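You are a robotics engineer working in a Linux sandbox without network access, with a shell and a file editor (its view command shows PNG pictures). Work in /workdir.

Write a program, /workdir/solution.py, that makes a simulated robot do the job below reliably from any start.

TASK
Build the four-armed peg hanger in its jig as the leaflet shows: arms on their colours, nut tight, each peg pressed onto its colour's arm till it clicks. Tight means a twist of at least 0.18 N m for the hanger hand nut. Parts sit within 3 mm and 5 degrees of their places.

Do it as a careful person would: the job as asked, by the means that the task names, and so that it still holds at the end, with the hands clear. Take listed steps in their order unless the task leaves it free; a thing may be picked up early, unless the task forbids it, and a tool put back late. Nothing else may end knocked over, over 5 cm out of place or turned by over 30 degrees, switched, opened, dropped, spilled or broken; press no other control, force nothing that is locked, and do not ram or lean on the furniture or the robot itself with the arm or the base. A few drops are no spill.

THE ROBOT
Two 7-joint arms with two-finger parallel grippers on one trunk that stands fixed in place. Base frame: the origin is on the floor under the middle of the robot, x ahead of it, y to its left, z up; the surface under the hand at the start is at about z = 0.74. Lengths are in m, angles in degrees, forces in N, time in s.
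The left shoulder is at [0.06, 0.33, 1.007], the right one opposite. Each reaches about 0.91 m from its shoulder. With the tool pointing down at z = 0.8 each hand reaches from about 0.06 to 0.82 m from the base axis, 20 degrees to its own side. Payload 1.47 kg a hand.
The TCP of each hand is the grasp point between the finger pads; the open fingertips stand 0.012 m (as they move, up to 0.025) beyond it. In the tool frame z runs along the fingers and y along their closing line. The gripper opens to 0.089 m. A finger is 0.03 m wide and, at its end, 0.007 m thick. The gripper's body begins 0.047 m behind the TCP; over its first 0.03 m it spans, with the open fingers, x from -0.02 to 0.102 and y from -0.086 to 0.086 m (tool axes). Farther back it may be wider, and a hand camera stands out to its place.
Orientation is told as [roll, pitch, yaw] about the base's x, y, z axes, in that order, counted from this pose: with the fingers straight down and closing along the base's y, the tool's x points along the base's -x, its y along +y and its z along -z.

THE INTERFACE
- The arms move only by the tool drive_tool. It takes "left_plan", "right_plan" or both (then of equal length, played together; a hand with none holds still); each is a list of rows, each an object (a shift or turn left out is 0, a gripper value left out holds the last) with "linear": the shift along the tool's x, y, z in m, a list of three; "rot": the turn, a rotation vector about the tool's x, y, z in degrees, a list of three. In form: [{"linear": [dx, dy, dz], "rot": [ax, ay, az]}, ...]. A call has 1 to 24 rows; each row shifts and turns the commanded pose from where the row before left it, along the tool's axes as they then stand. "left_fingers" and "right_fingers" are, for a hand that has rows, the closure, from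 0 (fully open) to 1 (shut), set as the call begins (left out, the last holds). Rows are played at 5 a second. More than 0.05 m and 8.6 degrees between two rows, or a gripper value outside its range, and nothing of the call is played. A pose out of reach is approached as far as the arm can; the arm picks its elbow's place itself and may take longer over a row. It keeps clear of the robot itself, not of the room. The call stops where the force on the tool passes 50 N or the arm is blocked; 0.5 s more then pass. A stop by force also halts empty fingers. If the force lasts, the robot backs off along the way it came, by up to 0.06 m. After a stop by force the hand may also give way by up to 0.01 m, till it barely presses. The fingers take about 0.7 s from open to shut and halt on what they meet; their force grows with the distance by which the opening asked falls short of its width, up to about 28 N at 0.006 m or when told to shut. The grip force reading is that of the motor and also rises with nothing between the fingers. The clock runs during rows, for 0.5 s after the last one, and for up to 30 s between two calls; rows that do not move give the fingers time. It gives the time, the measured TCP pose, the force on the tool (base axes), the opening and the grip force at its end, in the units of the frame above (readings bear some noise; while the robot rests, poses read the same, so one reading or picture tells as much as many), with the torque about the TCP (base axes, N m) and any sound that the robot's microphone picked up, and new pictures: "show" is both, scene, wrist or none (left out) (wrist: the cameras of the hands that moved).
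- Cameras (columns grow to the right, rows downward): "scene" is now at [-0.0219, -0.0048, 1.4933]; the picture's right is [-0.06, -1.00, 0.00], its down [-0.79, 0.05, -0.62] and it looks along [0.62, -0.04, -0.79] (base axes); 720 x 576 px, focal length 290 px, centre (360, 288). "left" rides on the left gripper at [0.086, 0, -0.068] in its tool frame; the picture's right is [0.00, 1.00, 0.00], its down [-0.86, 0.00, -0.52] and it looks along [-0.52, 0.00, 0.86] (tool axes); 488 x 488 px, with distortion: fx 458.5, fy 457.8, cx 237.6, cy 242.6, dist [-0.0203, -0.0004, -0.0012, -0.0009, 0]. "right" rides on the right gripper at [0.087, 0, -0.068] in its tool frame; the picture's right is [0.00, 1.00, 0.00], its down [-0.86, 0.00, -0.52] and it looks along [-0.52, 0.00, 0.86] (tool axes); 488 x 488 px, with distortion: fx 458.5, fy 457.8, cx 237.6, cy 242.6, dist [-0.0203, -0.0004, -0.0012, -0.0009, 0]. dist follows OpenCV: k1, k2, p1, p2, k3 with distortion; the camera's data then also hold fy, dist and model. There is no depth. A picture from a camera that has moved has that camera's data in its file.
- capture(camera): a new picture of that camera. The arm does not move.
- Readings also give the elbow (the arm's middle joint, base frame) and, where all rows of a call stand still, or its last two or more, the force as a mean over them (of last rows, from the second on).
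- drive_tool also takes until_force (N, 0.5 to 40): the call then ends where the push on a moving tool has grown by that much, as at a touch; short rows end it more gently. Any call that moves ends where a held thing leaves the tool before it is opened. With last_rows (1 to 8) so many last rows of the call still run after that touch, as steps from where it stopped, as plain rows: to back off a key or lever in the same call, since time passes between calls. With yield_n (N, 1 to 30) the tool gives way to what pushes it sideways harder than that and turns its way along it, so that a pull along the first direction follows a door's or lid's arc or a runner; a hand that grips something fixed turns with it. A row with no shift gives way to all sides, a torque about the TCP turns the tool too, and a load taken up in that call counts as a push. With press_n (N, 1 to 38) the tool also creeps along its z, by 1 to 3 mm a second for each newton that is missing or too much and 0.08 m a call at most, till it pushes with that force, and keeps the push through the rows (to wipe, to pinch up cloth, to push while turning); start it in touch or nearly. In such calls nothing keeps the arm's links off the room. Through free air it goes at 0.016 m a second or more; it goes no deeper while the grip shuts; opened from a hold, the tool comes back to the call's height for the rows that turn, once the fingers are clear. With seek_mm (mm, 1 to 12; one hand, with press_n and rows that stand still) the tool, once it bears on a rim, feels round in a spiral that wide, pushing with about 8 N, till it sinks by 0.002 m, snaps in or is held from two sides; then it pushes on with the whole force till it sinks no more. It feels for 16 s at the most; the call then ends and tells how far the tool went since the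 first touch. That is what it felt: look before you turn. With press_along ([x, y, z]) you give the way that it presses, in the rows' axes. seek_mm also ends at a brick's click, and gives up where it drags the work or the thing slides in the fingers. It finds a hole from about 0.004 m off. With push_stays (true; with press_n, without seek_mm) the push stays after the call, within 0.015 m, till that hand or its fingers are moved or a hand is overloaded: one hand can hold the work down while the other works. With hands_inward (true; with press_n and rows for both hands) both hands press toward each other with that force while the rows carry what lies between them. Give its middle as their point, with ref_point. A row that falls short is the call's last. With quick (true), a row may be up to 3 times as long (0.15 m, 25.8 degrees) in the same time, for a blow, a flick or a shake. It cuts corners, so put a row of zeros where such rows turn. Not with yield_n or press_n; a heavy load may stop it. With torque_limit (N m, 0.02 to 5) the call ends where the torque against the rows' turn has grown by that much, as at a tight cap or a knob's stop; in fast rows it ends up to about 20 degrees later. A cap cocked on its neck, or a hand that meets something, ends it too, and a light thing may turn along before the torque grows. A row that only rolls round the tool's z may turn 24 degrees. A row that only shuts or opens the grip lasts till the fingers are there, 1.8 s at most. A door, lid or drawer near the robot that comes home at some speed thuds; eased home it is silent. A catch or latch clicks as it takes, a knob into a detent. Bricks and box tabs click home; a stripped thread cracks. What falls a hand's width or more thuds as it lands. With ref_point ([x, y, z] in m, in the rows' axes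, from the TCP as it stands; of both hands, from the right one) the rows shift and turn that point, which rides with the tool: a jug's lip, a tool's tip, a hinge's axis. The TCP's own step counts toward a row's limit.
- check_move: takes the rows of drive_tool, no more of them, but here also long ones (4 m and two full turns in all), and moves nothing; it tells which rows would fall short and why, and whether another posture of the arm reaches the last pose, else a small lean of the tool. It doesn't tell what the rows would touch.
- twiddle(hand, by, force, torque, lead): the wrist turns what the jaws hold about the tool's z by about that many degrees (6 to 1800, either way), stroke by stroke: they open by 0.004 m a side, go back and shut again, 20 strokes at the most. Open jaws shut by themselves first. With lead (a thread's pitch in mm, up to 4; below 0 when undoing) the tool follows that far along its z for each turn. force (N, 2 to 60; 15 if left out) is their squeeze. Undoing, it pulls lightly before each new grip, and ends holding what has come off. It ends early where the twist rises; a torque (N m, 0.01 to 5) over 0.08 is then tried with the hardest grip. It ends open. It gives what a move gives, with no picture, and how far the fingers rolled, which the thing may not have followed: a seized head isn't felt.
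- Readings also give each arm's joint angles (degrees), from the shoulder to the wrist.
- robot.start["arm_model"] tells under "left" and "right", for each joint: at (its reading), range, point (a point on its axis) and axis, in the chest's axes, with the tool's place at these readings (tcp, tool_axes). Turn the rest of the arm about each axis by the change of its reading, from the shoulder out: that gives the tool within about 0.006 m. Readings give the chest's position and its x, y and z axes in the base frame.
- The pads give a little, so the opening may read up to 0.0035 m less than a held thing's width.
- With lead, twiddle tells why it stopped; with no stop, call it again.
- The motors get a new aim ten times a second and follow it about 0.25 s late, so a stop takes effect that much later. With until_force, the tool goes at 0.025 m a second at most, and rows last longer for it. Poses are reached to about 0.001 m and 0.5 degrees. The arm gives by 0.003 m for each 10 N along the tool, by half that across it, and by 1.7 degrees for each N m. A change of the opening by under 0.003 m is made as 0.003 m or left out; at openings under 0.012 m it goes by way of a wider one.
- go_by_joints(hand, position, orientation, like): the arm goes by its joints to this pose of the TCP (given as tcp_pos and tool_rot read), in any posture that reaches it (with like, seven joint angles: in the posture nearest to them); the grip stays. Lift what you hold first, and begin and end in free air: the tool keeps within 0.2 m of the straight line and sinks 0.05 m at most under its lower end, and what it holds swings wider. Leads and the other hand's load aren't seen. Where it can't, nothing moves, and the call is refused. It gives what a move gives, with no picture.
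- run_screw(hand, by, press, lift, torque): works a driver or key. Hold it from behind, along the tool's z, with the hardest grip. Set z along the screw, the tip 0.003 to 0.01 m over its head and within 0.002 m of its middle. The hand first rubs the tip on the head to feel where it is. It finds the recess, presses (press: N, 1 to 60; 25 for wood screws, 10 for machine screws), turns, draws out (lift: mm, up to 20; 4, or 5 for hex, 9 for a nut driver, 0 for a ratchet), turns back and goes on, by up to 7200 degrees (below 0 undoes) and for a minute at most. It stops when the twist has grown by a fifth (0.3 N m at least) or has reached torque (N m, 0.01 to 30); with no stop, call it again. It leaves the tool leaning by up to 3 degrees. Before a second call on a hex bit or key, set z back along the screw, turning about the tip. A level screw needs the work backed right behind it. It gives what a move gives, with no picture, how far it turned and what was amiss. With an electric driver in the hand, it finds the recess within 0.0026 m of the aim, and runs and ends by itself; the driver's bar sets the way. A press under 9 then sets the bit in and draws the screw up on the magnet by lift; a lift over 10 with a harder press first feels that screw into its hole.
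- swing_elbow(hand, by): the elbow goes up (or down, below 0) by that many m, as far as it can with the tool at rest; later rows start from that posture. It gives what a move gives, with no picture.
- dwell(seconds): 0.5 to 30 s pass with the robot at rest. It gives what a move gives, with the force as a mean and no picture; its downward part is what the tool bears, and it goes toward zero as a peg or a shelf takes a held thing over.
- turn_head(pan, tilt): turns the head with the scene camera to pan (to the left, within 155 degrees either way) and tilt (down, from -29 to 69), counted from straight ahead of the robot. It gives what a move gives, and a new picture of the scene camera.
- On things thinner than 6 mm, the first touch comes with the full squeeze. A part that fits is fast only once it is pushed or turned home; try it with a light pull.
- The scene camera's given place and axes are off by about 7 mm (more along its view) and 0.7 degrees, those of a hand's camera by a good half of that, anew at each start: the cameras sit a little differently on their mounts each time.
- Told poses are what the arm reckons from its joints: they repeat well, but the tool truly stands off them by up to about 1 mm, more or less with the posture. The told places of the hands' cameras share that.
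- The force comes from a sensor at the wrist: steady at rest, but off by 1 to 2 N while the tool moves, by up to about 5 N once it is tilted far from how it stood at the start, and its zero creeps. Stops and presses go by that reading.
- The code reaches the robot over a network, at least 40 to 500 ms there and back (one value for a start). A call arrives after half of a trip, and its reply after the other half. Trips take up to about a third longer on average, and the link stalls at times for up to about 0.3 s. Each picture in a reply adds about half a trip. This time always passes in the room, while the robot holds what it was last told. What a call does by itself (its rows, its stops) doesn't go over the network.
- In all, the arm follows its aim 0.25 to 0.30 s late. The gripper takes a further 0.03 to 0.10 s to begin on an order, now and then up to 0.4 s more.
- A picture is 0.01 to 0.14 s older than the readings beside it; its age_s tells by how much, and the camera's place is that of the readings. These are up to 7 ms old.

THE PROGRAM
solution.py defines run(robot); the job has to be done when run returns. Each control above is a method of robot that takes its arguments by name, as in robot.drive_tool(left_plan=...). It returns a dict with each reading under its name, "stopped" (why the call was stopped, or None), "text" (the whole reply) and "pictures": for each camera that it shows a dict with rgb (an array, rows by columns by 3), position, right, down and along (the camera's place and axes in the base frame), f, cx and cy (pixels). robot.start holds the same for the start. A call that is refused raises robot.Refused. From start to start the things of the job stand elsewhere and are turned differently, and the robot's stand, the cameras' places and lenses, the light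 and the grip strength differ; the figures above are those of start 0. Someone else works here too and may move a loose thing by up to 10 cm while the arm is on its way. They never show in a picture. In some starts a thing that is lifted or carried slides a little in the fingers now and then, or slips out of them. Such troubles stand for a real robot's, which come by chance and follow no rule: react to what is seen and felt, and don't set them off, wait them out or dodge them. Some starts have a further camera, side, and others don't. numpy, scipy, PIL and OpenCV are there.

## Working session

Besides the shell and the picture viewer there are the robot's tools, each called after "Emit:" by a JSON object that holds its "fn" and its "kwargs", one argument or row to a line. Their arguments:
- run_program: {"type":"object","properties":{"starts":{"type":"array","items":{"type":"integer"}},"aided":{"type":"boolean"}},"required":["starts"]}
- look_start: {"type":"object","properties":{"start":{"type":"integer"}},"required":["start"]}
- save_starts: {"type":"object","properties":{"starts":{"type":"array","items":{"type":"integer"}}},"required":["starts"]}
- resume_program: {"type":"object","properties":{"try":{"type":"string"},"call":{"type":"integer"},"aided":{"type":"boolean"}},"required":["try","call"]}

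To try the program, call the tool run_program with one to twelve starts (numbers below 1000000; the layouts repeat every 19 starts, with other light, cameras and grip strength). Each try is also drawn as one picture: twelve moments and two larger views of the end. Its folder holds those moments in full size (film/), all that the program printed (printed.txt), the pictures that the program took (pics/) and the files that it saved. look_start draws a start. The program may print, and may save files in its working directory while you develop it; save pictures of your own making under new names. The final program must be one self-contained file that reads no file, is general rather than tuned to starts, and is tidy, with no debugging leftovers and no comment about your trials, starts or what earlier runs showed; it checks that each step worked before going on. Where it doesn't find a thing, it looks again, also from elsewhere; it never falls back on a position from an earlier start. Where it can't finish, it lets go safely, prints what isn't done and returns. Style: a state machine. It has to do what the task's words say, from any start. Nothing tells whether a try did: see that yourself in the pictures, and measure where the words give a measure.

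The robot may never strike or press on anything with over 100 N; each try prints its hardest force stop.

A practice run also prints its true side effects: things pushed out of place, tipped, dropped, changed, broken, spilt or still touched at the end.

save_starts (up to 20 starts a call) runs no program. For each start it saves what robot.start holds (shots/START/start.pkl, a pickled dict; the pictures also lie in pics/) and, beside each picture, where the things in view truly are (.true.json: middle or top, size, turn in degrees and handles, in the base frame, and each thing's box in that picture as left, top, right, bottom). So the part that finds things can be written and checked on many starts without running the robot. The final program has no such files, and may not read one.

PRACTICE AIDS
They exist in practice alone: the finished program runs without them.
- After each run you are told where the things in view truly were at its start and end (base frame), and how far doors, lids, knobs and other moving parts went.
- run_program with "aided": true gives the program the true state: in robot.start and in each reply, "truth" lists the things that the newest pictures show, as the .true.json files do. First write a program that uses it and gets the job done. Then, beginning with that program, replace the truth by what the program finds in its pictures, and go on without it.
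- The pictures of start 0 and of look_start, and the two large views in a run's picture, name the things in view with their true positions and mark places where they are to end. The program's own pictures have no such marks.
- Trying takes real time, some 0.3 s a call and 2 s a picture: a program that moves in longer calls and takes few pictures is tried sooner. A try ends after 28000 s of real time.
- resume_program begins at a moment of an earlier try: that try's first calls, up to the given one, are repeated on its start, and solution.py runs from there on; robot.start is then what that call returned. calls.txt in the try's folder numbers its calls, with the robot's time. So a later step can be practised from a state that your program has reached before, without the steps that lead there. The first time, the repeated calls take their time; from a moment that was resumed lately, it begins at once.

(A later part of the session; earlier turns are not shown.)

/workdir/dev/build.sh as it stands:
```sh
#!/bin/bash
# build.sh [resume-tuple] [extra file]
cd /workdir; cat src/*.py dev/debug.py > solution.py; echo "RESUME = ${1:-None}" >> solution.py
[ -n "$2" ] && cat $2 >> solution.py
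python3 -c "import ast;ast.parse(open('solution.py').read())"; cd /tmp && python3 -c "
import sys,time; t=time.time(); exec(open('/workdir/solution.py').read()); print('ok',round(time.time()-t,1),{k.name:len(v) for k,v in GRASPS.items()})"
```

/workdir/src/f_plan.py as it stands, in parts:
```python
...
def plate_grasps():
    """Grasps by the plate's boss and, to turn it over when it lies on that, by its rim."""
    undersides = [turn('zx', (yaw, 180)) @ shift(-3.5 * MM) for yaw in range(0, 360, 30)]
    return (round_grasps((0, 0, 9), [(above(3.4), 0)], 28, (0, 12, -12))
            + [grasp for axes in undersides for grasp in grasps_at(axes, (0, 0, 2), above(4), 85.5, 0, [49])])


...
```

```bash
cd /workdir && sed 's/  */ /g; s/askew False//; s/clump [0-9]* \[[^]]*\]//' runs/025_start87/log.txt | grep -v "^ pic" | cut -c1-200 | head -75
```

```text
STATE plan #227 white clamp plate
 way [23. 12. 0.] tool [-61.74 109.37 -46.44 180. 36. 26.66] tilt 36 0.045
 grasp left [ 34.11 -33.69 -25.14 0.02 -36.6 135.37]  w 0 0 cpu 1.4
STATE shove #227 white clamp plate
 #228 t436.1 l 11 fingers=1.0 [0.5319, 0.1365, 0.8688] F [0.4, 0.2, -0.3] T [-0.04, 0.06, -0.01] w 0.0 22.7 
 #229 t439.0 l 10 fingers=1.0 [0.5224, 0.1415, 0.828] F [0.3, 0.5, -0.3] T [-0.08, 0.06, 0.01] w 0.0 22.6 
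 measure white clamp plate pics [0] sup 0.80 n 109 pose [-18.81 131.04 -71.3 179.97 -0.18 162.04] step [ 0.15 -0.02 0.22 0.38 0.62 0.01]
 #231 t440.9 l 2 [0.5103, 0.1353, 0.8098] F [0.0, 0.4, 0.0] T [-0.05, 0.0, 0.02] w 0.0 22.9 
 #232 t442.2 l 2 [0.5108, 0.1353, 0.8103] F [-0.1, 0.2, -0.1] T [-0.03, 0.0, 0.0] w 0.0 22.7 
 #233 t444.2 l 6 l_force=5 [0.4997, 0.1298, 0.7932] F [0.2, 0.3, 0.0] T [-0.04, 0.02, 0.0] w 0.0 22.8 
 #234 t445.5 l 2 [0.4986, 0.1297, 0.7925] F [0.2, 0.3, 0.0] T [-0.04, 0.02, 0.0] w 0.0 22.8 
 #235 t449.1 l 14 l_force=4 [0.5242, 0.1431, 0.7923] F [-0.3, 0.2, 0.0] T [-0.04, 0.03, 0.01] w 0.0 23.0 
 #236 t450.4 l 2 [0.5483, 0.1547, 0.8295] F [0.2, 0.2, 0.1] T [-0.02, 0.02, -0.01] w 0.0 22.8 
STATE examine #236 white clamp plate
 #237 t453.2 l 9 [0.5576, 0.1727, 0.8688] F [0.5, 0.1, -0.2] T [-0.03, 0.08, -0.02] w 0.0 22.3 
 #238 t456.0 l 9 [0.5673, 0.191, 0.862] F [0.2, 0.2, -0.2] T [-0.04, 0.04, -0.02] w 0.0 22.7 
 #239 t457.8 l 2 fingers=0.0 [0.5673, 0.191, 0.8621] F [0.2, 0.2, -0.1] T [-0.04, 0.03, -0.02] w 0.0887 0.1 
 #241 t462.4 l 16 [0.5843, 0.1717, 0.8637] F [-0.2, 0.1, -0.2] T [-0.03, -0.01, -0.01] w 0.0887 0.0 
 #243 t466.3 l 12 [0.5688, 0.1621, 0.8644] F [0.1, 0.0, -0.2] T [0.0, 0.02, -0.02] w 0.0887 0.1 
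 #244 t469.4 l 11 [0.554, 0.1531, 0.8639] F [0.4, 0.1, -0.2] T [-0.02, 0.06, -0.02] w 0.0887 0.0 
 recognise white clamp plate pics [1, 2, 3]  sup 0.78 n 403 pose [ 3.62 139.1 -71.09 -179.55 0.15 -48.49]
STATE plan #245 white clamp plate
 grasp left [ -7.53 -13.04 -14.13 -0. 49. 60. ]  w 0.0855 0.1 cpu 1.5
STATE pick #245 white clamp plate
 #246 t475.2 l 12 [0.5804, 0.2051, 0.812] F [0.2, 0.6, -0.3] T [-0.1, 0.03, -0.03] w 0.0887 0.0 
 #247 t476.4 l 2 fingers=0.0 [0.5804, 0.2051, 0.8122] F [0.3, 0.5, -0.3] T [-0.07, 0.04, -0.04] w 0.0887 0.1 
 measure white clamp plate pics [4] sup 0.84 n 183 pose [ 4.03 138.94 -70.82 -179.99 0.17 -48.47] step [ 0.39 -0.21 -0.28 -0.43 -0.02 -0.02]
 #249 t478.2 l 2 [0.5749, 0.1898, 0.7969] F [0.2, 0.3, -0.7] T [-0.11, 0.05, -0.04] w 0.0887 0.1 
 #250 t479.5 l 2 [0.575, 0.1891, 0.797] F [0.3, 0.4, -0.4] T [-0.08, 0.04, -0.04] w 0.0887 0.0 
 #251 t481.6 l 6 l_force=5 [0.5695, 0.1729, 0.7821] F [0.2, 0.4, -0.5] T [-0.09, 0.03, -0.03] w 0.0887 0.0 
 #252 t482.9 l 2 [0.5696, 0.1732, 0.7824] F [0.3, 0.6, -0.6] T [-0.12, 0.05, -0.04] w 0.0887 0.1 
 #253 t485.0 l 2 fingers=1.0 [0.5697, 0.174, 0.7823] F [0.3, 0.5, -0.2] T [-0.06, 0.04, -0.05] w 0.0821 27.6 
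 #254 t486.5 l 3 l_force=12 [0.5691, 0.1735, 0.7964] F [0.3, 0.5, -1.0] T [-0.12, 0.05, -0.04] w 0.0821 28.1 
 #255 t487.7 l 2 [0.5696, 0.1738, 0.8161] F [0.3, 0.4, -0.7] T [-0.08, 0.03, -0.05] w 0.0821 28.1 
 measure white clamp plate pics [5] sup 0.89 n 145 pose [ 3.91 138.18 -37.12 179.87 -0.02 -48.58] step [ 0.13 -0.19 0.34 0.02 0.21 0.01]
 measure white clamp plate pics [5] sup 0.89 n 147 pose [ 3.89 138.05 -37.23 -179.97 0.07 -48.58] step [ 0.18 -0.22 0.52 0.02 0.03 0.01]
 grasp left [ -8.05 -13.56 -14.2 -0.03 48.67 59.99]  w 0.0855 0.1 cpu 0.2
STATE deliver #256 white clamp plate
 grasp left [ -8.05 -13.56 -14.2 -0.03 48.67 59.99]  w 0.0855 0.1 cpu 0.0
STATE set_down #256 white clamp plate
 #257 t494.1 l 17 [0.6171, 0.2406, 0.8695] F [0.4, 0.2, -0.7] T [-0.08, 0.02, -0.07] w 0.0821 27.7 
 #258 t498.0 l 15 [0.6608, 0.3027, 0.8315] F [0.2, 0.3, -0.8] T [-0.09, 0.0, -0.07] w 0.0821 27.3 
 measure white clamp plate pics [6] sup 0.46 n 75 pose [ 108.78 267.74 -20.69 -79.4 29.6 -144.55] step [-0.04 -0.07 0.03 0. -0.02 -0.01]
 measure white clamp plate pics [6] sup 0.46 n 75 pose [ 108.86 267.63 -20.6 -79.95 29.67 -144.83] step [-0.32 -0.06 0.07 -0. 0.46 0.02]
 #260 t499.6 l 1 [0.6605, 0.3031, 0.8198] F [0.3, 0.3, -0.6] T [-0.07, 0.0, -0.07] w 0.0821 27.5 
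 #261 t502.0 l 8 l_force=2 [0.6604, 0.3024, 0.8106] F [0.4, 0.3, 0.0] T [-0.06, 0.02, -0.07] w 0.0821 28.2 stopped in row 8 (left hand): TOUCH
 #262 t503.0 l 1 [0.6601, 0.3023, 0.8127] F [0.2, 0.1, -0.8] T [-0.07, 0.0, -0.06] w 0.0821 27.5 
 #263 t504.6 l 2 fingers=0.01 [0.6601, 0.3024, 0.8127] F [0.3, 0.1, -0.6] T [-0.08, -0.01, -0.06] w 0.0876 0.1 
 #264 t505.8 l 2 fingers=0.0 [0.6601, 0.3024, 0.8127] F [0.4, 0.2, -0.5] T [-0.08, 0.0, -0.08] w 0.0876 0.1 
 #265 t507.0 l 2 fingers=0.0 [0.6601, 0.3024, 0.8127] F [0.3, 0.2, -0.6] T [-0.09, 0.0, -0.07] w 0.0876 0.0 
 #266 t508.3 l 2 [0.6548, 0.3125, 0.821] F [0.4, 0.2, -0.7] T [-0.1, 0.0, -0.08] w 0.0876 0.1 
 #267 t509.6 l 2 [0.6433, 0.3336, 0.8417] F [0.5, 0.4, -0.5] T [-0.1, 0.02, -0.1] w 0.0876 0.1 
STATE examine #267 white clamp plate
 #268 t513.4 l 14 [0.6806, 0.2995, 0.8995] F [0.2, 0.0, 0.2] T [-0.01, 0.04, -0.03] w 0.0876 0.1 
 #270 t517.1 l 12 [0.6849, 0.2738, 0.8998] F [0.1, 0.4, -0.2] T [-0.07, 0.02, -0.03] w 0.0876 0.1 
 #272 t520.9 l 12 [0.6596, 0.2698, 0.9001] F [0.1, 0.3, -0.1] T [-0.06, 0.02, -0.03] w 0.0876 0.0 
 recognise white clamp plate pics [7, 8, 9]  sup 0.94 n 412 pose [108.55 303.83 -84.91 0.16 -0.61 -58.11]
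 measure white clamp plate pics [7, 8, 9] sup 0.95 n 414 pose [108.51 304.02 -85.79 0.03 -0.02 -57.99] step [-0.19 0.07 0.21 0.03 -0.02 0.12]
STATE plan #273 white clamp plate
 grasp left [ -0. 0. 30.37 180. 0. 180. ]  w 0.028 0.042 cpu 0.0
STATE pick #273 white clamp plate
 #274 t525.2 l 12 fingers=0.53 [0.6629, 0.2881, 0.889] F [0.3, 0.1, -0.1] T [-0.03, 0.06, -0.03] w 0.0416 0.0 
 #275 t528.5 l 12 fingers=0.53 [0.6664, 0.307, 0.878] F [-0.1, 0.1, 0.0] T [-0.04, -0.01, -0.03] w 0.0416 0.1 
 #276 t531.9 l 12 fingers=0.53 [0.6693, 0.3246, 0.8279] F [0.3, 0.2, 0.0] T [-0.04, 0.06, -0.04] w 0.0416 0.1 
 measure white clamp plate pics [10] sup 0.79 n 143 pose [108.92 303.12 -85.76 0.06 0.14 -57.93] step [ 0.99 -0.13 0.03 0.03 0.16 0.05]
 #278 t533.6 l 2 [0.6692, 0.3235, 0.8056] F [0.1, 0.3, 0.0] T [-0.07, 0.03, -0.03] w 0.0416 0.1 
 #279 t535.7 l 6 l_force=5 [0.6688, 0.3236, 0.783] F [0.3, 0.1, 0.2] T [-0.02, 0.05, -0.03] w 0.0416 0.0 
 #280 t537.0 l 2 [0.6691, 0.3237, 0.7844] F [0.1, 0.2, 0.0] T [-0.04, 0.03, -0.03] w 0.0416 0.1 
 #281 t538.3 l 2 [0.6693, 0.3228, 0.7833] F [0.1, 0.3, -0.2] T [-0.06, 0.02, -0.03] w 0.0416 0.0 
 #282 t540.0 l 2 fingers=1.0 [0.6693, 0.3227, 0.7835] F [-0.1, 0.3, 0.0] T [-0.06, 0.04, -0.04] w 0.0264 28.2 
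 #283 t541.4 l 3 l_force=12 [0.6694, 0.3225, 0.7979] F [0.0, 0.1, -0.3] T [-0.02, 0.01, -0.04] w 0.0264 27.9 
 #284 t542.7 l 2 [0.6693, 0.3225, 0.8183] F [0.0, 0.3, -0.4] T [-0.05, -0.01, -0.03] w 0.0264 27.5 
 measure white clamp plate pics [11] sup 0.50 n 101 pose [108.16 302.56 -51.27 0.29 0.07 -58.22] step [-0.02 -0.59 -0.02 -0.23 0.02 -0.01]
 measure white clamp plate pics [11] sup 0.67 n 135 pose [108.62 302.66 -50.22 0.16 1.74 -58.21] step [-0.56 -0.12 -1.05 -0.1 1.69 -0.01]
 grasp left [ -0.66 0.14 28.9 -179.9 1.58 179.99]  w 0.028 0.042 cpu 0.2
```

View /workdir/runs/025_start87/film.png

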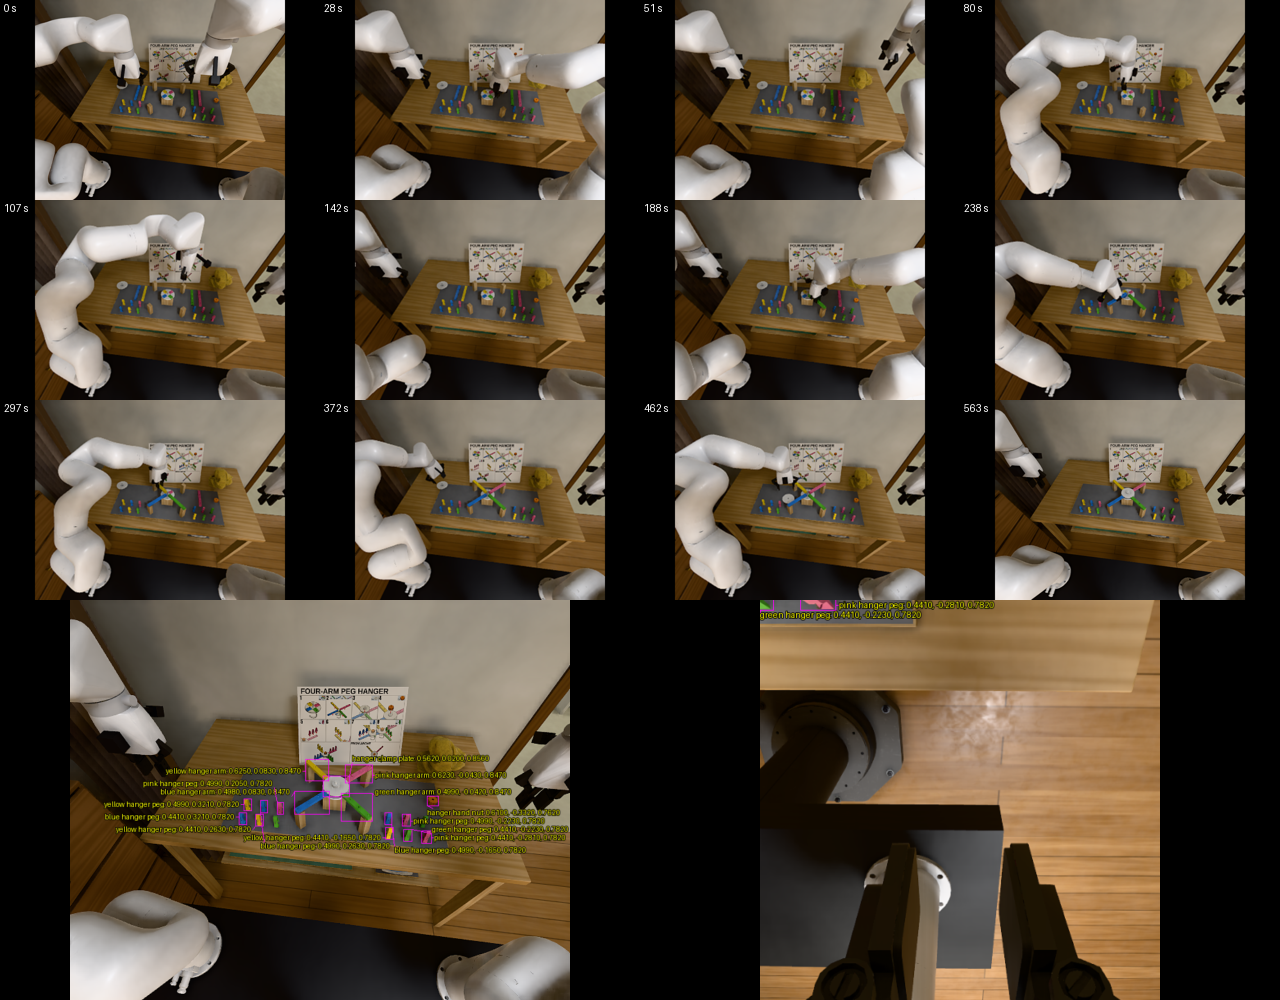

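```bash
cd /workdir && sed -i 's/above(4), 85.5, 0, \[49\]/above(4), 84.5, 0, [49]/' src/f_plan.py && dev/build.sh "" dev/exp_drop2.py && rm -rf /tmp/src_026 && cp -r src /tmp/src_026
```

```text
ok 1.8 {'arm': 6060, 'clamp plate': 96, 'nut': 816, 'peg': 146}
```

Emit:
{"fn": "run_program", "kwargs": {
  "starts": [95,97,99,100,102,103,105,107,108,109,111,113]
}}

```text
start 95: the program ran to its end; ended at 2158 s after 968 calls; force stops 0; side effects: none; picture: runs/026_start95/film.png
truly, at the start (base frame, m): pink hanger arm middle [0.621, -0.315, 0.762], turned 0.0 degrees; yellow hanger arm middle [0.621, 0.1, 0.762], turned 0.0 degrees; blue hanger arm middle [0.621, 0.155, 0.762], turned 0.0 degrees; green hanger arm middle [0.621, -0.26, 0.762], turned 0.0 degrees; hanger clamp plate middle [0.692, 0.255, 0.761], turned -116.0 degrees; hanger hand nut middle [0.521, -0.452, 0.762], turned 7.0 degrees; pink hanger peg middle [0.499, -0.323, 0.782], turned 0.0 degrees; pink hanger peg middle [0.499, 0.105, 0.782], turned 0.0 degrees; pink hanger peg middle [0.441, -0.381, 0.782], turned 0.0 degrees; yellow hanger peg middle [0.441, 0.163, 0.782], turned 0.0 degrees; yellow hanger peg middle [0.441, -0.265, 0.782], turned 0.0 degrees; yellow hanger peg middle [0.499, 0.221, 0.782], turned 0.0 degrees; blue hanger peg middle [0.499, 0.163, 0.782], turned 0.0 degrees; blue hanger peg middle [0.441, 0.221, 0.782], turned 0.0 degrees; blue hanger peg middle [0.499, -0.265, 0.782], turned 0.0 degrees; green hanger peg middle [0.441, -0.323, 0.782], turned 0.0 degrees
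truly, at the end (base frame, m): pink hanger arm middle [0.605, -0.146, 0.847], turned -37.0 degrees; yellow hanger arm middle [0.594, -0.025, 0.847], turned 48.0 degrees; blue hanger arm middle [0.474, -0.028, 0.847], turned 133.0 degrees; green hanger arm middle [0.477, -0.156, 0.847], turned -132.0 degrees; hanger clamp plate middle [0.535, -0.09, 0.856], turned 117.0 degrees; hanger hand nut middle [0.535, -0.09, 0.871], turned 120.0 degrees; pink hanger peg middle [0.593, -0.137, 0.877], turned -35.0 degrees; pink hanger peg middle [0.512, -0.029, 0.76], turned -113.0 degrees; pink hanger peg middle [0.627, -0.161, 0.877], turned -39.0 degrees; yellow hanger peg middle [0.403, 0.148, 0.782], turned 0.0 degrees; yellow hanger peg middle [0.425, -0.28, 0.782], turned 3.0 degrees; yellow hanger peg middle [0.457, 0.209, 0.782], turned 3.0 degrees; blue hanger peg middle [0.46, 0.151, 0.782], turned 0.0 degrees; blue hanger peg middle [0.399, 0.206, 0.782], turned 1.0 degrees; blue hanger peg middle [0.483, -0.277, 0.782], turned 3.0 degrees; green hanger peg middle [0.428, -0.337, 0.782], turned 3.0 degrees
green arm: it is not where it was
forced drop green arm
green arm: forced
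forced drop white clamp plate
white clamp plate: forced
forced drop pink peg
pink peg: forced
pink peg: the left hand did not get where it was sent: None
pink peg: the left hand did not get where it was sent: None
pink peg: no grasp reaches it
pink peg: no grasp reaches it
pink peg: no grasp reaches it
pink peg: no grasp reaches it
pink peg: it is not where it was
pink peg: no grasp reaches it
pink peg: it is not where it was
pink peg: no grasp reaches it
pink peg: no grasp reaches it
pink peg: no grasp reaches it
pink peg: no grasp reaches it
pink peg: it is not where it was
pink peg: it is not to be found
Not fitted: pink peg, yellow peg, yellow peg, yellow peg, blue peg, blue peg, blue peg, green peg, green peg, green peg

start 97: the program ran to its end; ended at 1014 s after 552 calls; force stops 0; side effects: none; picture: runs/026_start97/film.png
truly, at the start (base frame, m): pink hanger arm middle [0.521, -0.265, 0.762], turned 0.0 degrees; yellow hanger arm middle [0.521, 0.15, 0.762], turned 0.0 degrees; blue hanger arm middle [0.521, 0.205, 0.762], turned 0.0 degrees; green hanger arm middle [0.482, -0.138, 0.762], turned -160.0 degrees; hanger clamp plate middle [0.46, 0.357, 0.759], turned 21.0 degrees; hanger hand nut middle [0.445, -0.407, 0.762], turned 73.0 degrees; pink hanger peg middle [0.399, -0.273, 0.782], turned 0.0 degrees; pink hanger peg middle [0.399, 0.155, 0.782], turned 0.0 degrees; pink hanger peg middle [0.341, -0.331, 0.782], turned 0.0 degrees; yellow hanger peg middle [0.341, 0.213, 0.782], turned 0.0 degrees; yellow hanger peg middle [0.341, -0.215, 0.782], turned 0.0 degrees; yellow hanger peg middle [0.399, 0.271, 0.782], turned 0.0 degrees; blue hanger peg middle [0.399, 0.213, 0.782], turned 0.0 degrees; blue hanger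 peg middle [0.341, 0.271, 0.782], turned 0.0 degrees; blue hanger peg middle [0.399, -0.215, 0.782], turned 0.0 degrees; green hanger peg middle [0.341, -0.273, 0.782], turned 0.0 degrees
truly, at the end (base frame, m): pink hanger arm middle [0.523, -0.093, 0.847], turned -45.0 degrees; yellow hanger arm middle [0.523, 0.034, 0.847], turned 46.0 degrees; blue hanger arm middle [0.4, 0.035, 0.847], turned 134.0 degrees; green hanger arm middle [0.398, -0.091, 0.847], turned -136.0 degrees; hanger clamp plate middle [0.461, -0.029, 0.856], turned -81.0 degrees; hanger hand nut middle [0.461, -0.029, 0.871], turned 109.0 degrees; pink hanger peg middle [0.541, -0.111, 0.877], turned -46.0 degrees; pink hanger peg middle [0.513, -0.082, 0.877], turned -45.0 degrees; pink hanger peg middle [0.569, -0.139, 0.877], turned -45.0 degrees; yellow hanger peg middle [0.551, 0.271, 0.76], turned 150.0 degrees; yellow hanger peg middle [0.541, 0.052, 0.877], turned -134.0 degrees; yellow hanger peg middle [0.513, 0.023, 0.877], turned 46.0 degrees; blue hanger peg middle [0.399, 0.213, 0.782], turned 0.0 degrees; blue hanger peg middle [0.341, 0.271, 0.782], turned 0.0 degrees; blue hanger peg middle [0.399, -0.215, 0.782], turned 0.0 degrees; green hanger peg middle [0.341, -0.273, 0.782], turned 0.0 degrees
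forced drop green arm
green arm: forced
forced drop white clamp plate
white clamp plate: forced
forced drop yellow peg
yellow peg: forced
yellow peg: the fingers did not close on it
^^^^^^^^^^^^^^^^^^^^^^^^^^^^^^^^^^^^^^^^^^^^^^^^^^^^
                parts=[{k: v for k, v in p.__dict__.items() if k != 'shape'} for p in job.world.parts], part=idx(job.part),
                ^^^^^^^^^^^^^^^^^^^^^^^^^^^^^^^^^^^^^^^^^^^^^^^^^^^^^^^^^^^^^^^^^^^^^^^^^^^^^^^^^^^^^^^^^^^^^^^^^^^^^^^^^^^
                hand=job.hand and job.hand.name, grasp=job.grasp and tuple(job.grasp), rest=rest))
                ^^^^^^^^^^^^^^^^^^^^^^^^^^^^^^^^^^^^^^^^^^^^^^^^^^^^^^^^^^^^^^^^^^^^^^^^^^^^^^^^^^
_pickle.PicklingError: Can't pickle <class '<run_path>.Grasp'>: import of module '<run_path>' failed

start 99: the simulator could not run this start; take another

start 100: the program ran to its end; ended at 1337 s after 704 calls; force stops 0; side effects: none; picture: runs/026_start100/film.png
truly, at the start (base frame, m): pink hanger arm middle [0.571, -0.265, 0.762], turned 0.0 degrees; yellow hanger arm middle [0.571, 0.15, 0.762], turned 0.0 degrees; blue hanger arm middle [0.6, 0.208, 0.762], turned 2.0 degrees; green hanger arm middle [0.607, -0.169, 0.762], turned -23.0 degrees; hanger clamp plate middle [0.607, 0.33, 0.761], turned 0.0 degrees; hanger hand nut middle [0.478, -0.4, 0.762], turned 132.0 degrees; pink hanger peg middle [0.449, -0.273, 0.782], turned 0.0 degrees; pink hanger peg middle [0.449, 0.155, 0.782], turned 0.0 degrees; pink hanger peg middle [0.391, -0.331, 0.782], turned 0.0 degrees; yellow hanger peg middle [0.391, 0.213, 0.782], turned 0.0 degrees; yellow hanger peg middle [0.391, -0.215, 0.782], turned 0.0 degrees; yellow hanger peg middle [0.449, 0.271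, 0.782], turned 0.0 degrees; blue hanger peg middle [0.449, 0.213, 0.782], turned 0.0 degrees; blue hanger peg middle [0.391, 0.271, 0.782], turned 0.0 degrees; blue hanger peg middle [0.449, -0.215, 0.782], turned 0.0 degrees; green hanger peg middle [0.391, -0.273, 0.782], turned 0.0 degrees
truly, at the end (base frame, m): pink hanger arm middle [0.575, -0.094, 0.847], turned -45.0 degrees; yellow hanger arm middle [0.575, 0.031, 0.847], turned 45.0 degrees; blue hanger arm middle [0.449, 0.031, 0.847], turned 135.0 degrees; green hanger arm middle [0.451, -0.095, 0.847], turned -133.0 degrees; hanger clamp plate middle [0.511, -0.032, 0.856], turned 117.0 degrees; hanger hand nut middle [0.512, -0.032, 0.871], turned 35.0 degrees; pink hanger peg middle [0.593, -0.112, 0.877], turned -45.0 degrees; pink hanger peg middle [0.564, -0.084, 0.877], turned -45.0 degrees; pink hanger peg middle [0.621, -0.141, 0.877], turned -45.0 degrees; yellow hanger peg middle [0.593, 0.049, 0.877], turned 45.0 degrees; yellow hanger peg middle [0.621, 0.077, 0.877], turned 45.0 degrees; yellow hanger peg middle [0.565, 0.021, 0.877], turned 46.0 degrees; blue hanger peg middle [0.604, 0.312, 0.76], turned 16.0 degrees; blue hanger peg middle [0.46, 0.02, 0.877], turned -45.0 degrees; blue hanger peg middle [0.503, -0.101, 0.766], turned 130.0 degrees; green hanger peg middle [0.391, -0.273, 0.782], turned 0.0 degrees
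forced drop pink arm
pink arm: forced
forced drop orange nut
orange nut: forced
yellow peg: it does not click
yellow peg: it does not click
forced drop blue peg
blue peg: forced
forced drop blue peg
blue peg: forced
blue peg: it left the fingers
blue peg: it is not where it was
blue peg: the fingers did not close on it
^^^^^^^^^^^^^^^^^^^^^^^^^^^^^^^^^^^^^^^^^^^^^^^^^^^^
                parts=[{k: v for k, v in p.__dict__.items() if k != 'shape'} for p in job.world.parts], part=idx(job.part),
                ^^^^^^^^^^^^^^^^^^^^^^^^^^^^^^^^^^^^^^^^^^^^^^^^^^^^^^^^^^^^^^^^^^^^^^^^^^^^^^^^^^^^^^^^^^^^^^^^^^^^^^^^^^^
                hand=job.hand and job.hand.name, grasp=job.grasp and tuple(job.grasp), rest=rest))
                ^^^^^^^^^^^^^^^^^^^^^^^^^^^^^^^^^^^^^^^^^^^^^^^^^^^^^^^^^^^^^^^^^^^^^^^^^^^^^^^^^^
_pickle.PicklingError: Can't pickle <class '<run_path>.Grasp'>: import of module '<run_path>' failed

start 102: the simulator could not run this start; take another

start 103: the program ran to its end; ended at 2250 s after 1160 calls; force stops 0; side effects: none; picture: runs/026_start103/film.png
truly, at the start (base frame, m): pink hanger arm middle [0.717, -0.306, 0.762], turned 168.0 degrees; yellow hanger arm middle [0.671, 0.1, 0.762], turned 0.0 degrees; blue hanger arm middle [0.671, 0.155, 0.762], turned 0.0 degrees; green hanger arm middle [0.748, -0.162, 0.762], turned 84.0 degrees; hanger clamp plate middle [0.606, 0.308, 0.759], turned 84.0 degrees; hanger hand nut middle [0.598, -0.382, 0.762], turned -32.0 degrees; pink hanger peg middle [0.549, -0.323, 0.782], turned 0.0 degrees; pink hanger peg middle [0.549, 0.105, 0.782], turned 0.0 degrees; pink hanger peg middle [0.491, -0.381, 0.782], turned 0.0 degrees; yellow hanger peg middle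 [0.491, 0.163, 0.782], turned 0.0 degrees; yellow hanger peg middle [0.491, -0.265, 0.782], turned 0.0 degrees; yellow hanger peg middle [0.549, 0.221, 0.782], turned 0.0 degrees; blue hanger peg middle [0.549, 0.163, 0.782], turned 0.0 degrees; blue hanger peg middle [0.491, 0.221, 0.782], turned 0.0 degrees; blue hanger peg middle [0.549, -0.265, 0.782], turned 0.0 degrees; green hanger peg middle [0.491, -0.323, 0.782], turned 0.0 degrees
truly, at the end (base frame, m): pink hanger arm middle [0.674, -0.142, 0.847], turned -45.0 degrees; yellow hanger arm middle [0.674, -0.017, 0.847], turned 45.0 degrees; blue hanger arm middle [0.549, -0.017, 0.847], turned 135.0 degrees; green hanger arm middle [0.549, -0.142, 0.847], turned -134.0 degrees; hanger clamp plate middle [0.611, -0.079, 0.856], turned -3.0 degrees; hanger hand nut middle [0.611, -0.079, 0.871], turned -39.0 degrees; pink hanger peg middle [0.692, -0.16, 0.877], turned -45.0 degrees; pink hanger peg middle [0.664, -0.132, 0.877], turned -45.0 degrees; yellow hanger peg middle [0.692, 0.001, 0.877], turned -134.0 degrees; yellow hanger peg middle [0.72, 0.03, 0.877], turned 46.0 degrees; yellow hanger peg middle [0.664, -0.027, 0.877], turned -135.0 degrees; blue hanger peg middle [0.531, 0.001, 0.877], turned -44.0 degrees; blue hanger peg middle [0.503, 0.029, 0.877], turned -45.0 degrees; blue hanger peg middle [0.559, -0.027, 0.877], turned 136.0 degrees; green hanger peg middle [0.532, -0.16, 0.877], turned 45.0 degrees; green hanger peg middle [0.504, -0.189, 0.877], turned -134.0 degrees
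forced drop blue arm
blue arm: forced
forced drop white clamp plate
white clamp plate: forced
forced drop pink peg
pink peg: forced
pink peg: no grasp reaches it
pink peg: no grasp reaches it
pink peg: no grasp reaches it
pink peg: no grasp reaches it
pink peg: no grasp reaches it
pink peg: no grasp reaches it
pink peg: no grasp reaches it
pink peg: no grasp reaches it
pink peg: no grasp reaches it
pink peg: no grasp reaches it
pink peg: no grasp reaches it
pink peg: no grasp reaches it
pink peg: no grasp reaches it
pink peg: no grasp reaches it
pink peg: no grasp reaches it
pink peg: no grasp reaches it
pink peg: no grasp reaches it
pink peg: no grasp reaches it
pink peg: no grasp reaches it
skipped pink peg
yellow peg: it does not click
yellow peg: it does not click
yellow peg: it does not click
blue peg: it does not click
forced drop blue peg
blue peg: forced
green peg: it does not click
The hanger is built.

start 105: the program ran to its end; ended at 1531 s after 827 calls; force stops 0; side effects: none; picture: runs/026_start105/film.png
truly, at the start (base frame, m): pink hanger arm middle [0.671, -0.265, 0.762], turned 0.0 degrees; yellow hanger arm middle [0.793, 0.006, 0.747], turned 93.0 degrees; blue hanger arm middle [0.671, 0.205, 0.762], turned 0.0 degrees; green hanger arm middle [0.625, -0.163, 0.762], turned 57.0 degrees; hanger clamp plate middle [0.745, 0.299, 0.761], turned -62.0 degrees; hanger hand nut middle [0.737, -0.37, 0.762], turned 82.0 degrees; pink hanger peg middle [0.549, -0.273, 0.782], turned 0.0 degrees; pink hanger peg middle [0.549, 0.155, 0.782], turned 0.0 degrees; pink hanger peg middle [0.491, -0.331, 0.782], turned 0.0 degrees; yellow hanger peg middle [0.491, 0.213, 0.782], turned 0.0 degrees; yellow hanger peg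 middle [0.491, -0.215, 0.782], turned 0.0 degrees; yellow hanger peg middle [0.549, 0.271, 0.782], turned 0.0 degrees; blue hanger peg middle [0.549, 0.213, 0.782], turned 0.0 degrees; blue hanger peg middle [0.491, 0.271, 0.782], turned 0.0 degrees; blue hanger peg middle [0.549, -0.215, 0.782], turned 0.0 degrees; green hanger peg middle [0.491, -0.273, 0.782], turned 0.0 degrees
truly, at the end (base frame, m): pink hanger arm middle [0.673, -0.094, 0.847], turned -45.0 degrees; yellow hanger arm middle [0.674, 0.032, 0.847], turned 45.0 degrees; blue hanger arm middle [0.55, 0.035, 0.847], turned 132.0 degrees; green hanger arm middle [0.546, -0.091, 0.847], turned -137.0 degrees; hanger clamp plate middle [0.611, -0.03, 0.856], turned 136.0 degrees; hanger hand nut middle [0.611, -0.03, 0.871], turned -151.0 degrees; pink hanger peg middle [0.663, -0.083, 0.877], turned -46.0 degrees; pink hanger peg middle [0.719, -0.14, 0.877], turned -46.0 degrees; pink hanger peg middle [0.691, -0.112, 0.877], turned -46.0 degrees; yellow hanger peg middle [0.664, 0.022, 0.877], turned -134.0 degrees; blue hanger peg middle [0.498, 0.176, 0.766], turned 167.0 degrees; blue hanger peg middle [0.449, 0.224, 0.752], turned 174.0 degrees; blue hanger peg middle [0.56, 0.024, 0.877], turned 133.0 degrees; green hanger peg middle [0.491, -0.273, 0.782], turned 0.0 degrees; green hanger peg middle [0.491, 0.155, 0.782], turned 0.0 degrees; green hanger peg middle [0.549, -0.331, 0.782], turned 0.0 degrees
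truly, parts that move: clothes chest top right drawer slides from 0 (shut) to 336 (open) mm: 0 at the start, 0 to 0 on the way, 0 at the end
forced drop pink arm
pink arm: forced
forced drop orange nut
orange nut: forced
forced drop pink peg
pink peg: forced
yellow peg: it does not click
yellow peg: it does not click
yellow peg: it does not click
yellow peg: it does not click
yellow peg: it does not click
forced drop blue peg
blue peg: forced
blue peg: it left the fingers
blue peg: it left the fingers
blue peg: the fingers did not close on it
^^^^^^^^^^^^^^^^^^^^^^^^^^^^^^^^^^^^^^^^^^^^^^^^^^^^
                parts=[{k: v for k, v in p.__dict__.items() if k != 'shape'} for p in job.world.parts], part=idx(job.part),
                ^^^^^^^^^^^^^^^^^^^^^^^^^^^^^^^^^^^^^^^^^^^^^^^^^^^^^^^^^^^^^^^^^^^^^^^^^^^^^^^^^^^^^^^^^^^^^^^^^^^^^^^^^^^
                hand=job.hand and job.hand.name, grasp=job.grasp and tuple(job.grasp), rest=rest))
                ^^^^^^^^^^^^^^^^^^^^^^^^^^^^^^^^^^^^^^^^^^^^^^^^^^^^^^^^^^^^^^^^^^^^^^^^^^^^^^^^^^
_pickle.PicklingError: Can't pickle <class '<run_path>.Grasp'>: import of module '<run_path>' failed

start 107: the program ran to its end; ended at 1011 s after 534 calls; force stops 1, the hardest at 50 N; side effects: none; picture: runs/026_start107/film.png
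truly, at the start (base frame, m): pink hanger arm middle [0.548, -0.281, 0.762], turned 177.0 degrees; yellow hanger arm middle [0.586, 0.155, 0.747], turned 95.0 degrees; blue hanger arm middle [0.493, 0.154, 0.762], turned -122.0 degrees; green hanger arm middle [0.281, 0.008, 0.762], turned -147.0 degrees; hanger clamp plate middle [0.515, 0.352, 0.761], turned 103.0 degrees; hanger hand nut middle [0.438, -0.385, 0.762], turned -101.0 degrees; pink hanger peg middle [0.349, -0.273, 0.782], turned 0.0 degrees; pink hanger peg middle [0.349, 0.155, 0.782], turned 0.0 degrees; pink hanger peg middle [0.291, -0.331, 0.782], turned 0.0 degrees; yellow hanger peg middle [0.291, 0.213, 0.782], turned 0.0 degrees; yellow hanger peg middle [0.291, -0.215, 0.782], turned 0.0 degrees; yellow hanger peg middle [0.349, 0.271, 0.782], turned 0.0 degrees; blue hanger peg middle [0.349, 0.213, 0.782], turned 0.0 degrees; blue hanger peg middle [0.291, 0.271, 0.782], turned 0.0 degrees; blue hanger peg middle [0.349, -0.215, 0.782], turned 0.0 degrees; green hanger peg middle [0.291, -0.273, 0.782], turned 0.0 degrees
truly, at the end (base frame, m): pink hanger arm middle [0.475, -0.093, 0.847], turned -44.0 degrees; yellow hanger arm middle [0.475, 0.032, 0.847], turned 44.0 degrees; blue hanger arm middle [0.348, 0.031, 0.847], turned 136.0 degrees; green hanger arm middle [0.351, -0.095, 0.847], turned -133.0 degrees; hanger clamp plate middle [0.412, -0.031, 0.856], turned 1.0 degrees; hanger hand nut middle [0.411, -0.031, 0.871], turned 41.0 degrees; pink hanger peg middle [0.521, -0.224, 0.76], turned -34.0 degrees; pink hanger peg middle [0.465, -0.083, 0.877], turned -45.0 degrees; pink hanger peg middle [0.494, -0.11, 0.877], turned -44.0 degrees; yellow hanger peg middle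 [0.291, 0.213, 0.782], turned 0.0 degrees; yellow hanger peg middle [0.291, -0.215, 0.782], turned 0.0 degrees; yellow hanger peg middle [0.349, 0.271, 0.782], turned 0.0 degrees; blue hanger peg middle [0.349, 0.213, 0.782], turned 0.0 degrees; blue hanger peg middle [0.291, 0.271, 0.782], turned 0.0 degrees; blue hanger peg middle [0.349, -0.215, 0.782], turned 0.0 degrees; green hanger peg middle [0.291, -0.273, 0.782], turned 0.0 degrees
forced drop blue arm
blue arm: forced
forced drop white clamp plate
white clamp plate: forced
forced drop pink peg
pink peg: forced
pink peg: it left the fingers
pink peg: it is not where it was
pink peg: the fingers did not close on it
^^^^^^^^^^^^^^^^^^^^^^^^^^^^^^^^^^^^^^^^^^^^^^^^^^^^
                parts=[{k: v for k, v in p.__dict__.items() if k != 'shape'} for p in job.world.parts], part=idx(job.part),
                ^^^^^^^^^^^^^^^^^^^^^^^^^^^^^^^^^^^^^^^^^^^^^^^^^^^^^^^^^^^^^^^^^^^^^^^^^^^^^^^^^^^^^^^^^^^^^^^^^^^^^^^^^^^
                hand=job.hand and job.hand.name, grasp=job.grasp and tuple(job.grasp), rest=rest))
                ^^^^^^^^^^^^^^^^^^^^^^^^^^^^^^^^^^^^^^^^^^^^^^^^^^^^^^^^^^^^^^^^^^^^^^^^^^^^^^^^^^
_pickle.PicklingError: Can't pickle <class '<run_path>.Grasp'>: import of module '<run_path>' failed

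start 108: the simulator could not run this start; take another

start 109: the program ran to its end; ended at 1235 s after 664 calls; force stops 0; side effects: none; picture: runs/026_start109/film.png
truly, at the start (base frame, m): pink hanger arm middle [0.692, -0.326, 0.762], turned -178.0 degrees; yellow hanger arm middle [0.621, 0.1, 0.762], turned 0.0 degrees; blue hanger arm middle [0.621, 0.155, 0.762], turned 0.0 degrees; green hanger arm middle [0.621, -0.26, 0.762], turned 0.0 degrees; hanger clamp plate middle [0.635, 0.313, 0.758], turned 168.0 degrees; hanger hand nut middle [0.521, -0.473, 0.755], turned 67.0 degrees; pink hanger peg middle [0.499, -0.323, 0.782], turned 0.0 degrees; pink hanger peg middle [0.499, 0.105, 0.782], turned 0.0 degrees; pink hanger peg middle [0.441, -0.381, 0.782], turned 0.0 degrees; yellow hanger peg middle [0.441, 0.163, 0.782], turned 0.0 degrees; yellow hanger peg middle [0.441, -0.265, 0.782], turned 0.0 degrees; yellow hanger peg middle [0.499, 0.221, 0.782], turned 0.0 degrees; blue hanger peg middle [0.499, 0.163, 0.782], turned 0.0 degrees; blue hanger peg middle [0.441, 0.221, 0.782], turned 0.0 degrees; blue hanger peg middle [0.499, -0.265, 0.782], turned 0.0 degrees; green hanger peg middle [0.441, -0.323, 0.782], turned 0.0 degrees
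truly, at the end (base frame, m): pink hanger arm middle [0.73, -0.254, 0.76], turned -18.0 degrees; yellow hanger arm middle [0.624, -0.019, 0.847], turned 44.0 degrees; blue hanger arm middle [0.499, -0.016, 0.847], turned 134.0 degrees; green hanger arm middle [0.497, -0.141, 0.847], turned -137.0 degrees; hanger clamp plate middle [0.561, -0.079, 0.856], turned 29.0 degrees; hanger hand nut middle [0.561, -0.08, 0.871], turned -8.0 degrees; pink hanger peg middle [0.652, -0.291, 0.782], turned -30.0 degrees; pink hanger peg middle [0.499, 0.105, 0.782], turned 0.0 degrees; pink hanger peg middle [0.441, -0.381, 0.782], turned 0.0 degrees; yellow hanger peg middle [0.441, 0.163, 0.782], turned 0.0 degrees; yellow hanger peg middle [0.441, -0.265, 0.782], turned 0.0 degrees; yellow hanger peg middle [0.499, 0.221, 0.782], turned 0.0 degrees; blue hanger peg middle [0.499, 0.163, 0.782], turned 0.0 degrees; blue hanger peg middle [0.441, 0.221, 0.782], turned 0.0 degrees; blue hanger peg middle [0.499, -0.265, 0.782], turned 0.0 degrees; green hanger peg middle [0.441, -0.323, 0.782], turned 0.0 degrees
forced drop green arm
green arm: forced
forced drop orange nut
orange nut: forced
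pink peg: its arm is not where it was
pink peg: it does not click
pink peg: it does not click
pink peg: it does not click
pink peg: it does not click
pink peg: it does not click
pink peg: it does not click
pink peg: it does not click
pink peg: it does not click
pink peg: it does not click
pink peg: it does not click
pink peg: it does not click
pink peg: it does not click
pink peg: it does not click
pink peg: it does not click
pink peg: it does not click
pink peg: it does not click
pink peg: it does not click
pink peg: it does not click
Not fitted: pink peg, pink peg, pink peg, yellow peg, yellow peg, yellow peg, blue peg, blue peg, blue peg, green peg, green peg, green peg

start 111: the simulator could not run this start; take another

start 113: the program ran to its end; ended at 1213 s after 679 calls; force stops 0; side effects: none; picture: runs/026_start113/film.png
truly, at the start (base frame, m): pink hanger arm middle [0.767, -0.292, 0.762], turned 166.0 degrees; yellow hanger arm middle [0.771, 0.153, 0.762], turned -166.0 degrees; blue hanger arm middle [0.721, 0.205, 0.762], turned 0.0 degrees; green hanger arm middle [0.741, -0.178, 0.762], turned -164.0 degrees; hanger clamp plate middle [0.546, 0.348, 0.761], turned -100.0 degrees; hanger hand nut middle [0.579, -0.401, 0.762], turned 67.0 degrees; pink hanger peg middle [0.599, -0.273, 0.782], turned 0.0 degrees; pink hanger peg middle [0.599, 0.155, 0.782], turned 0.0 degrees; pink hanger peg middle [0.541, -0.331, 0.782], turned 0.0 degrees; yellow hanger peg middle [0.541, 0.213, 0.782], turned 0.0 degrees; yellow hanger peg middle [0.541, -0.215, 0.782], turned 0.0 degrees; yellow hanger peg middle [0.599, 0.271, 0.782], turned 0.0 degrees; blue hanger peg middle [0.599, 0.213, 0.782], turned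 0.0 degrees; blue hanger peg middle [0.541, 0.271, 0.782], turned 0.0 degrees; blue hanger peg middle [0.599, -0.215, 0.782], turned 0.0 degrees; green hanger peg middle [0.541, -0.273, 0.782], turned 0.0 degrees
truly, at the end (base frame, m): pink hanger arm middle [0.724, -0.093, 0.847], turned -45.0 degrees; yellow hanger arm middle [0.723, 0.032, 0.847], turned 45.0 degrees; blue hanger arm middle [0.599, 0.032, 0.847], turned 135.0 degrees; green hanger arm middle [0.598, -0.092, 0.847], turned -135.0 degrees; hanger clamp plate middle [0.584, 0.223, 0.817], turned -80.0 degrees; hanger hand nut middle [0.579, -0.401, 0.762], turned 67.0 degrees; pink hanger peg middle [0.599, -0.273, 0.782], turned 0.0 degrees; pink hanger peg middle [0.599, 0.155, 0.782], turned 0.0 degrees; pink hanger peg middle [0.541, -0.331, 0.782], turned 0.0 degrees; yellow hanger peg middle [0.541, 0.213, 0.782], turned 0.0 degrees; yellow hanger peg middle [0.541, -0.215, 0.782], turned 0.0 degrees; blue hanger peg middle [0.541, 0.271, 0.782], turned 0.0 degrees; blue hanger peg middle [0.599, -0.215, 0.782], turned 0.0 degrees; green hanger peg middle [0.541, -0.273, 0.782], turned 0.0 degrees; green hanger peg middle [0.541, 0.155, 0.782], turned 0.0 degrees; green hanger peg middle [0.599, -0.331, 0.782], turned 0.0 degrees
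forced drop blue arm
blue arm: forced
forced drop white clamp plate
white clamp plate: forced
white clamp plate: it is not to be found
white clamp plate: it is not to be found
Not fitted: white clamp plate, orange nut, pink peg, pink peg, pink peg, yellow peg, yellow peg, yellow peg, blue peg, blue peg, blue peg, green peg, green peg, green peg
```

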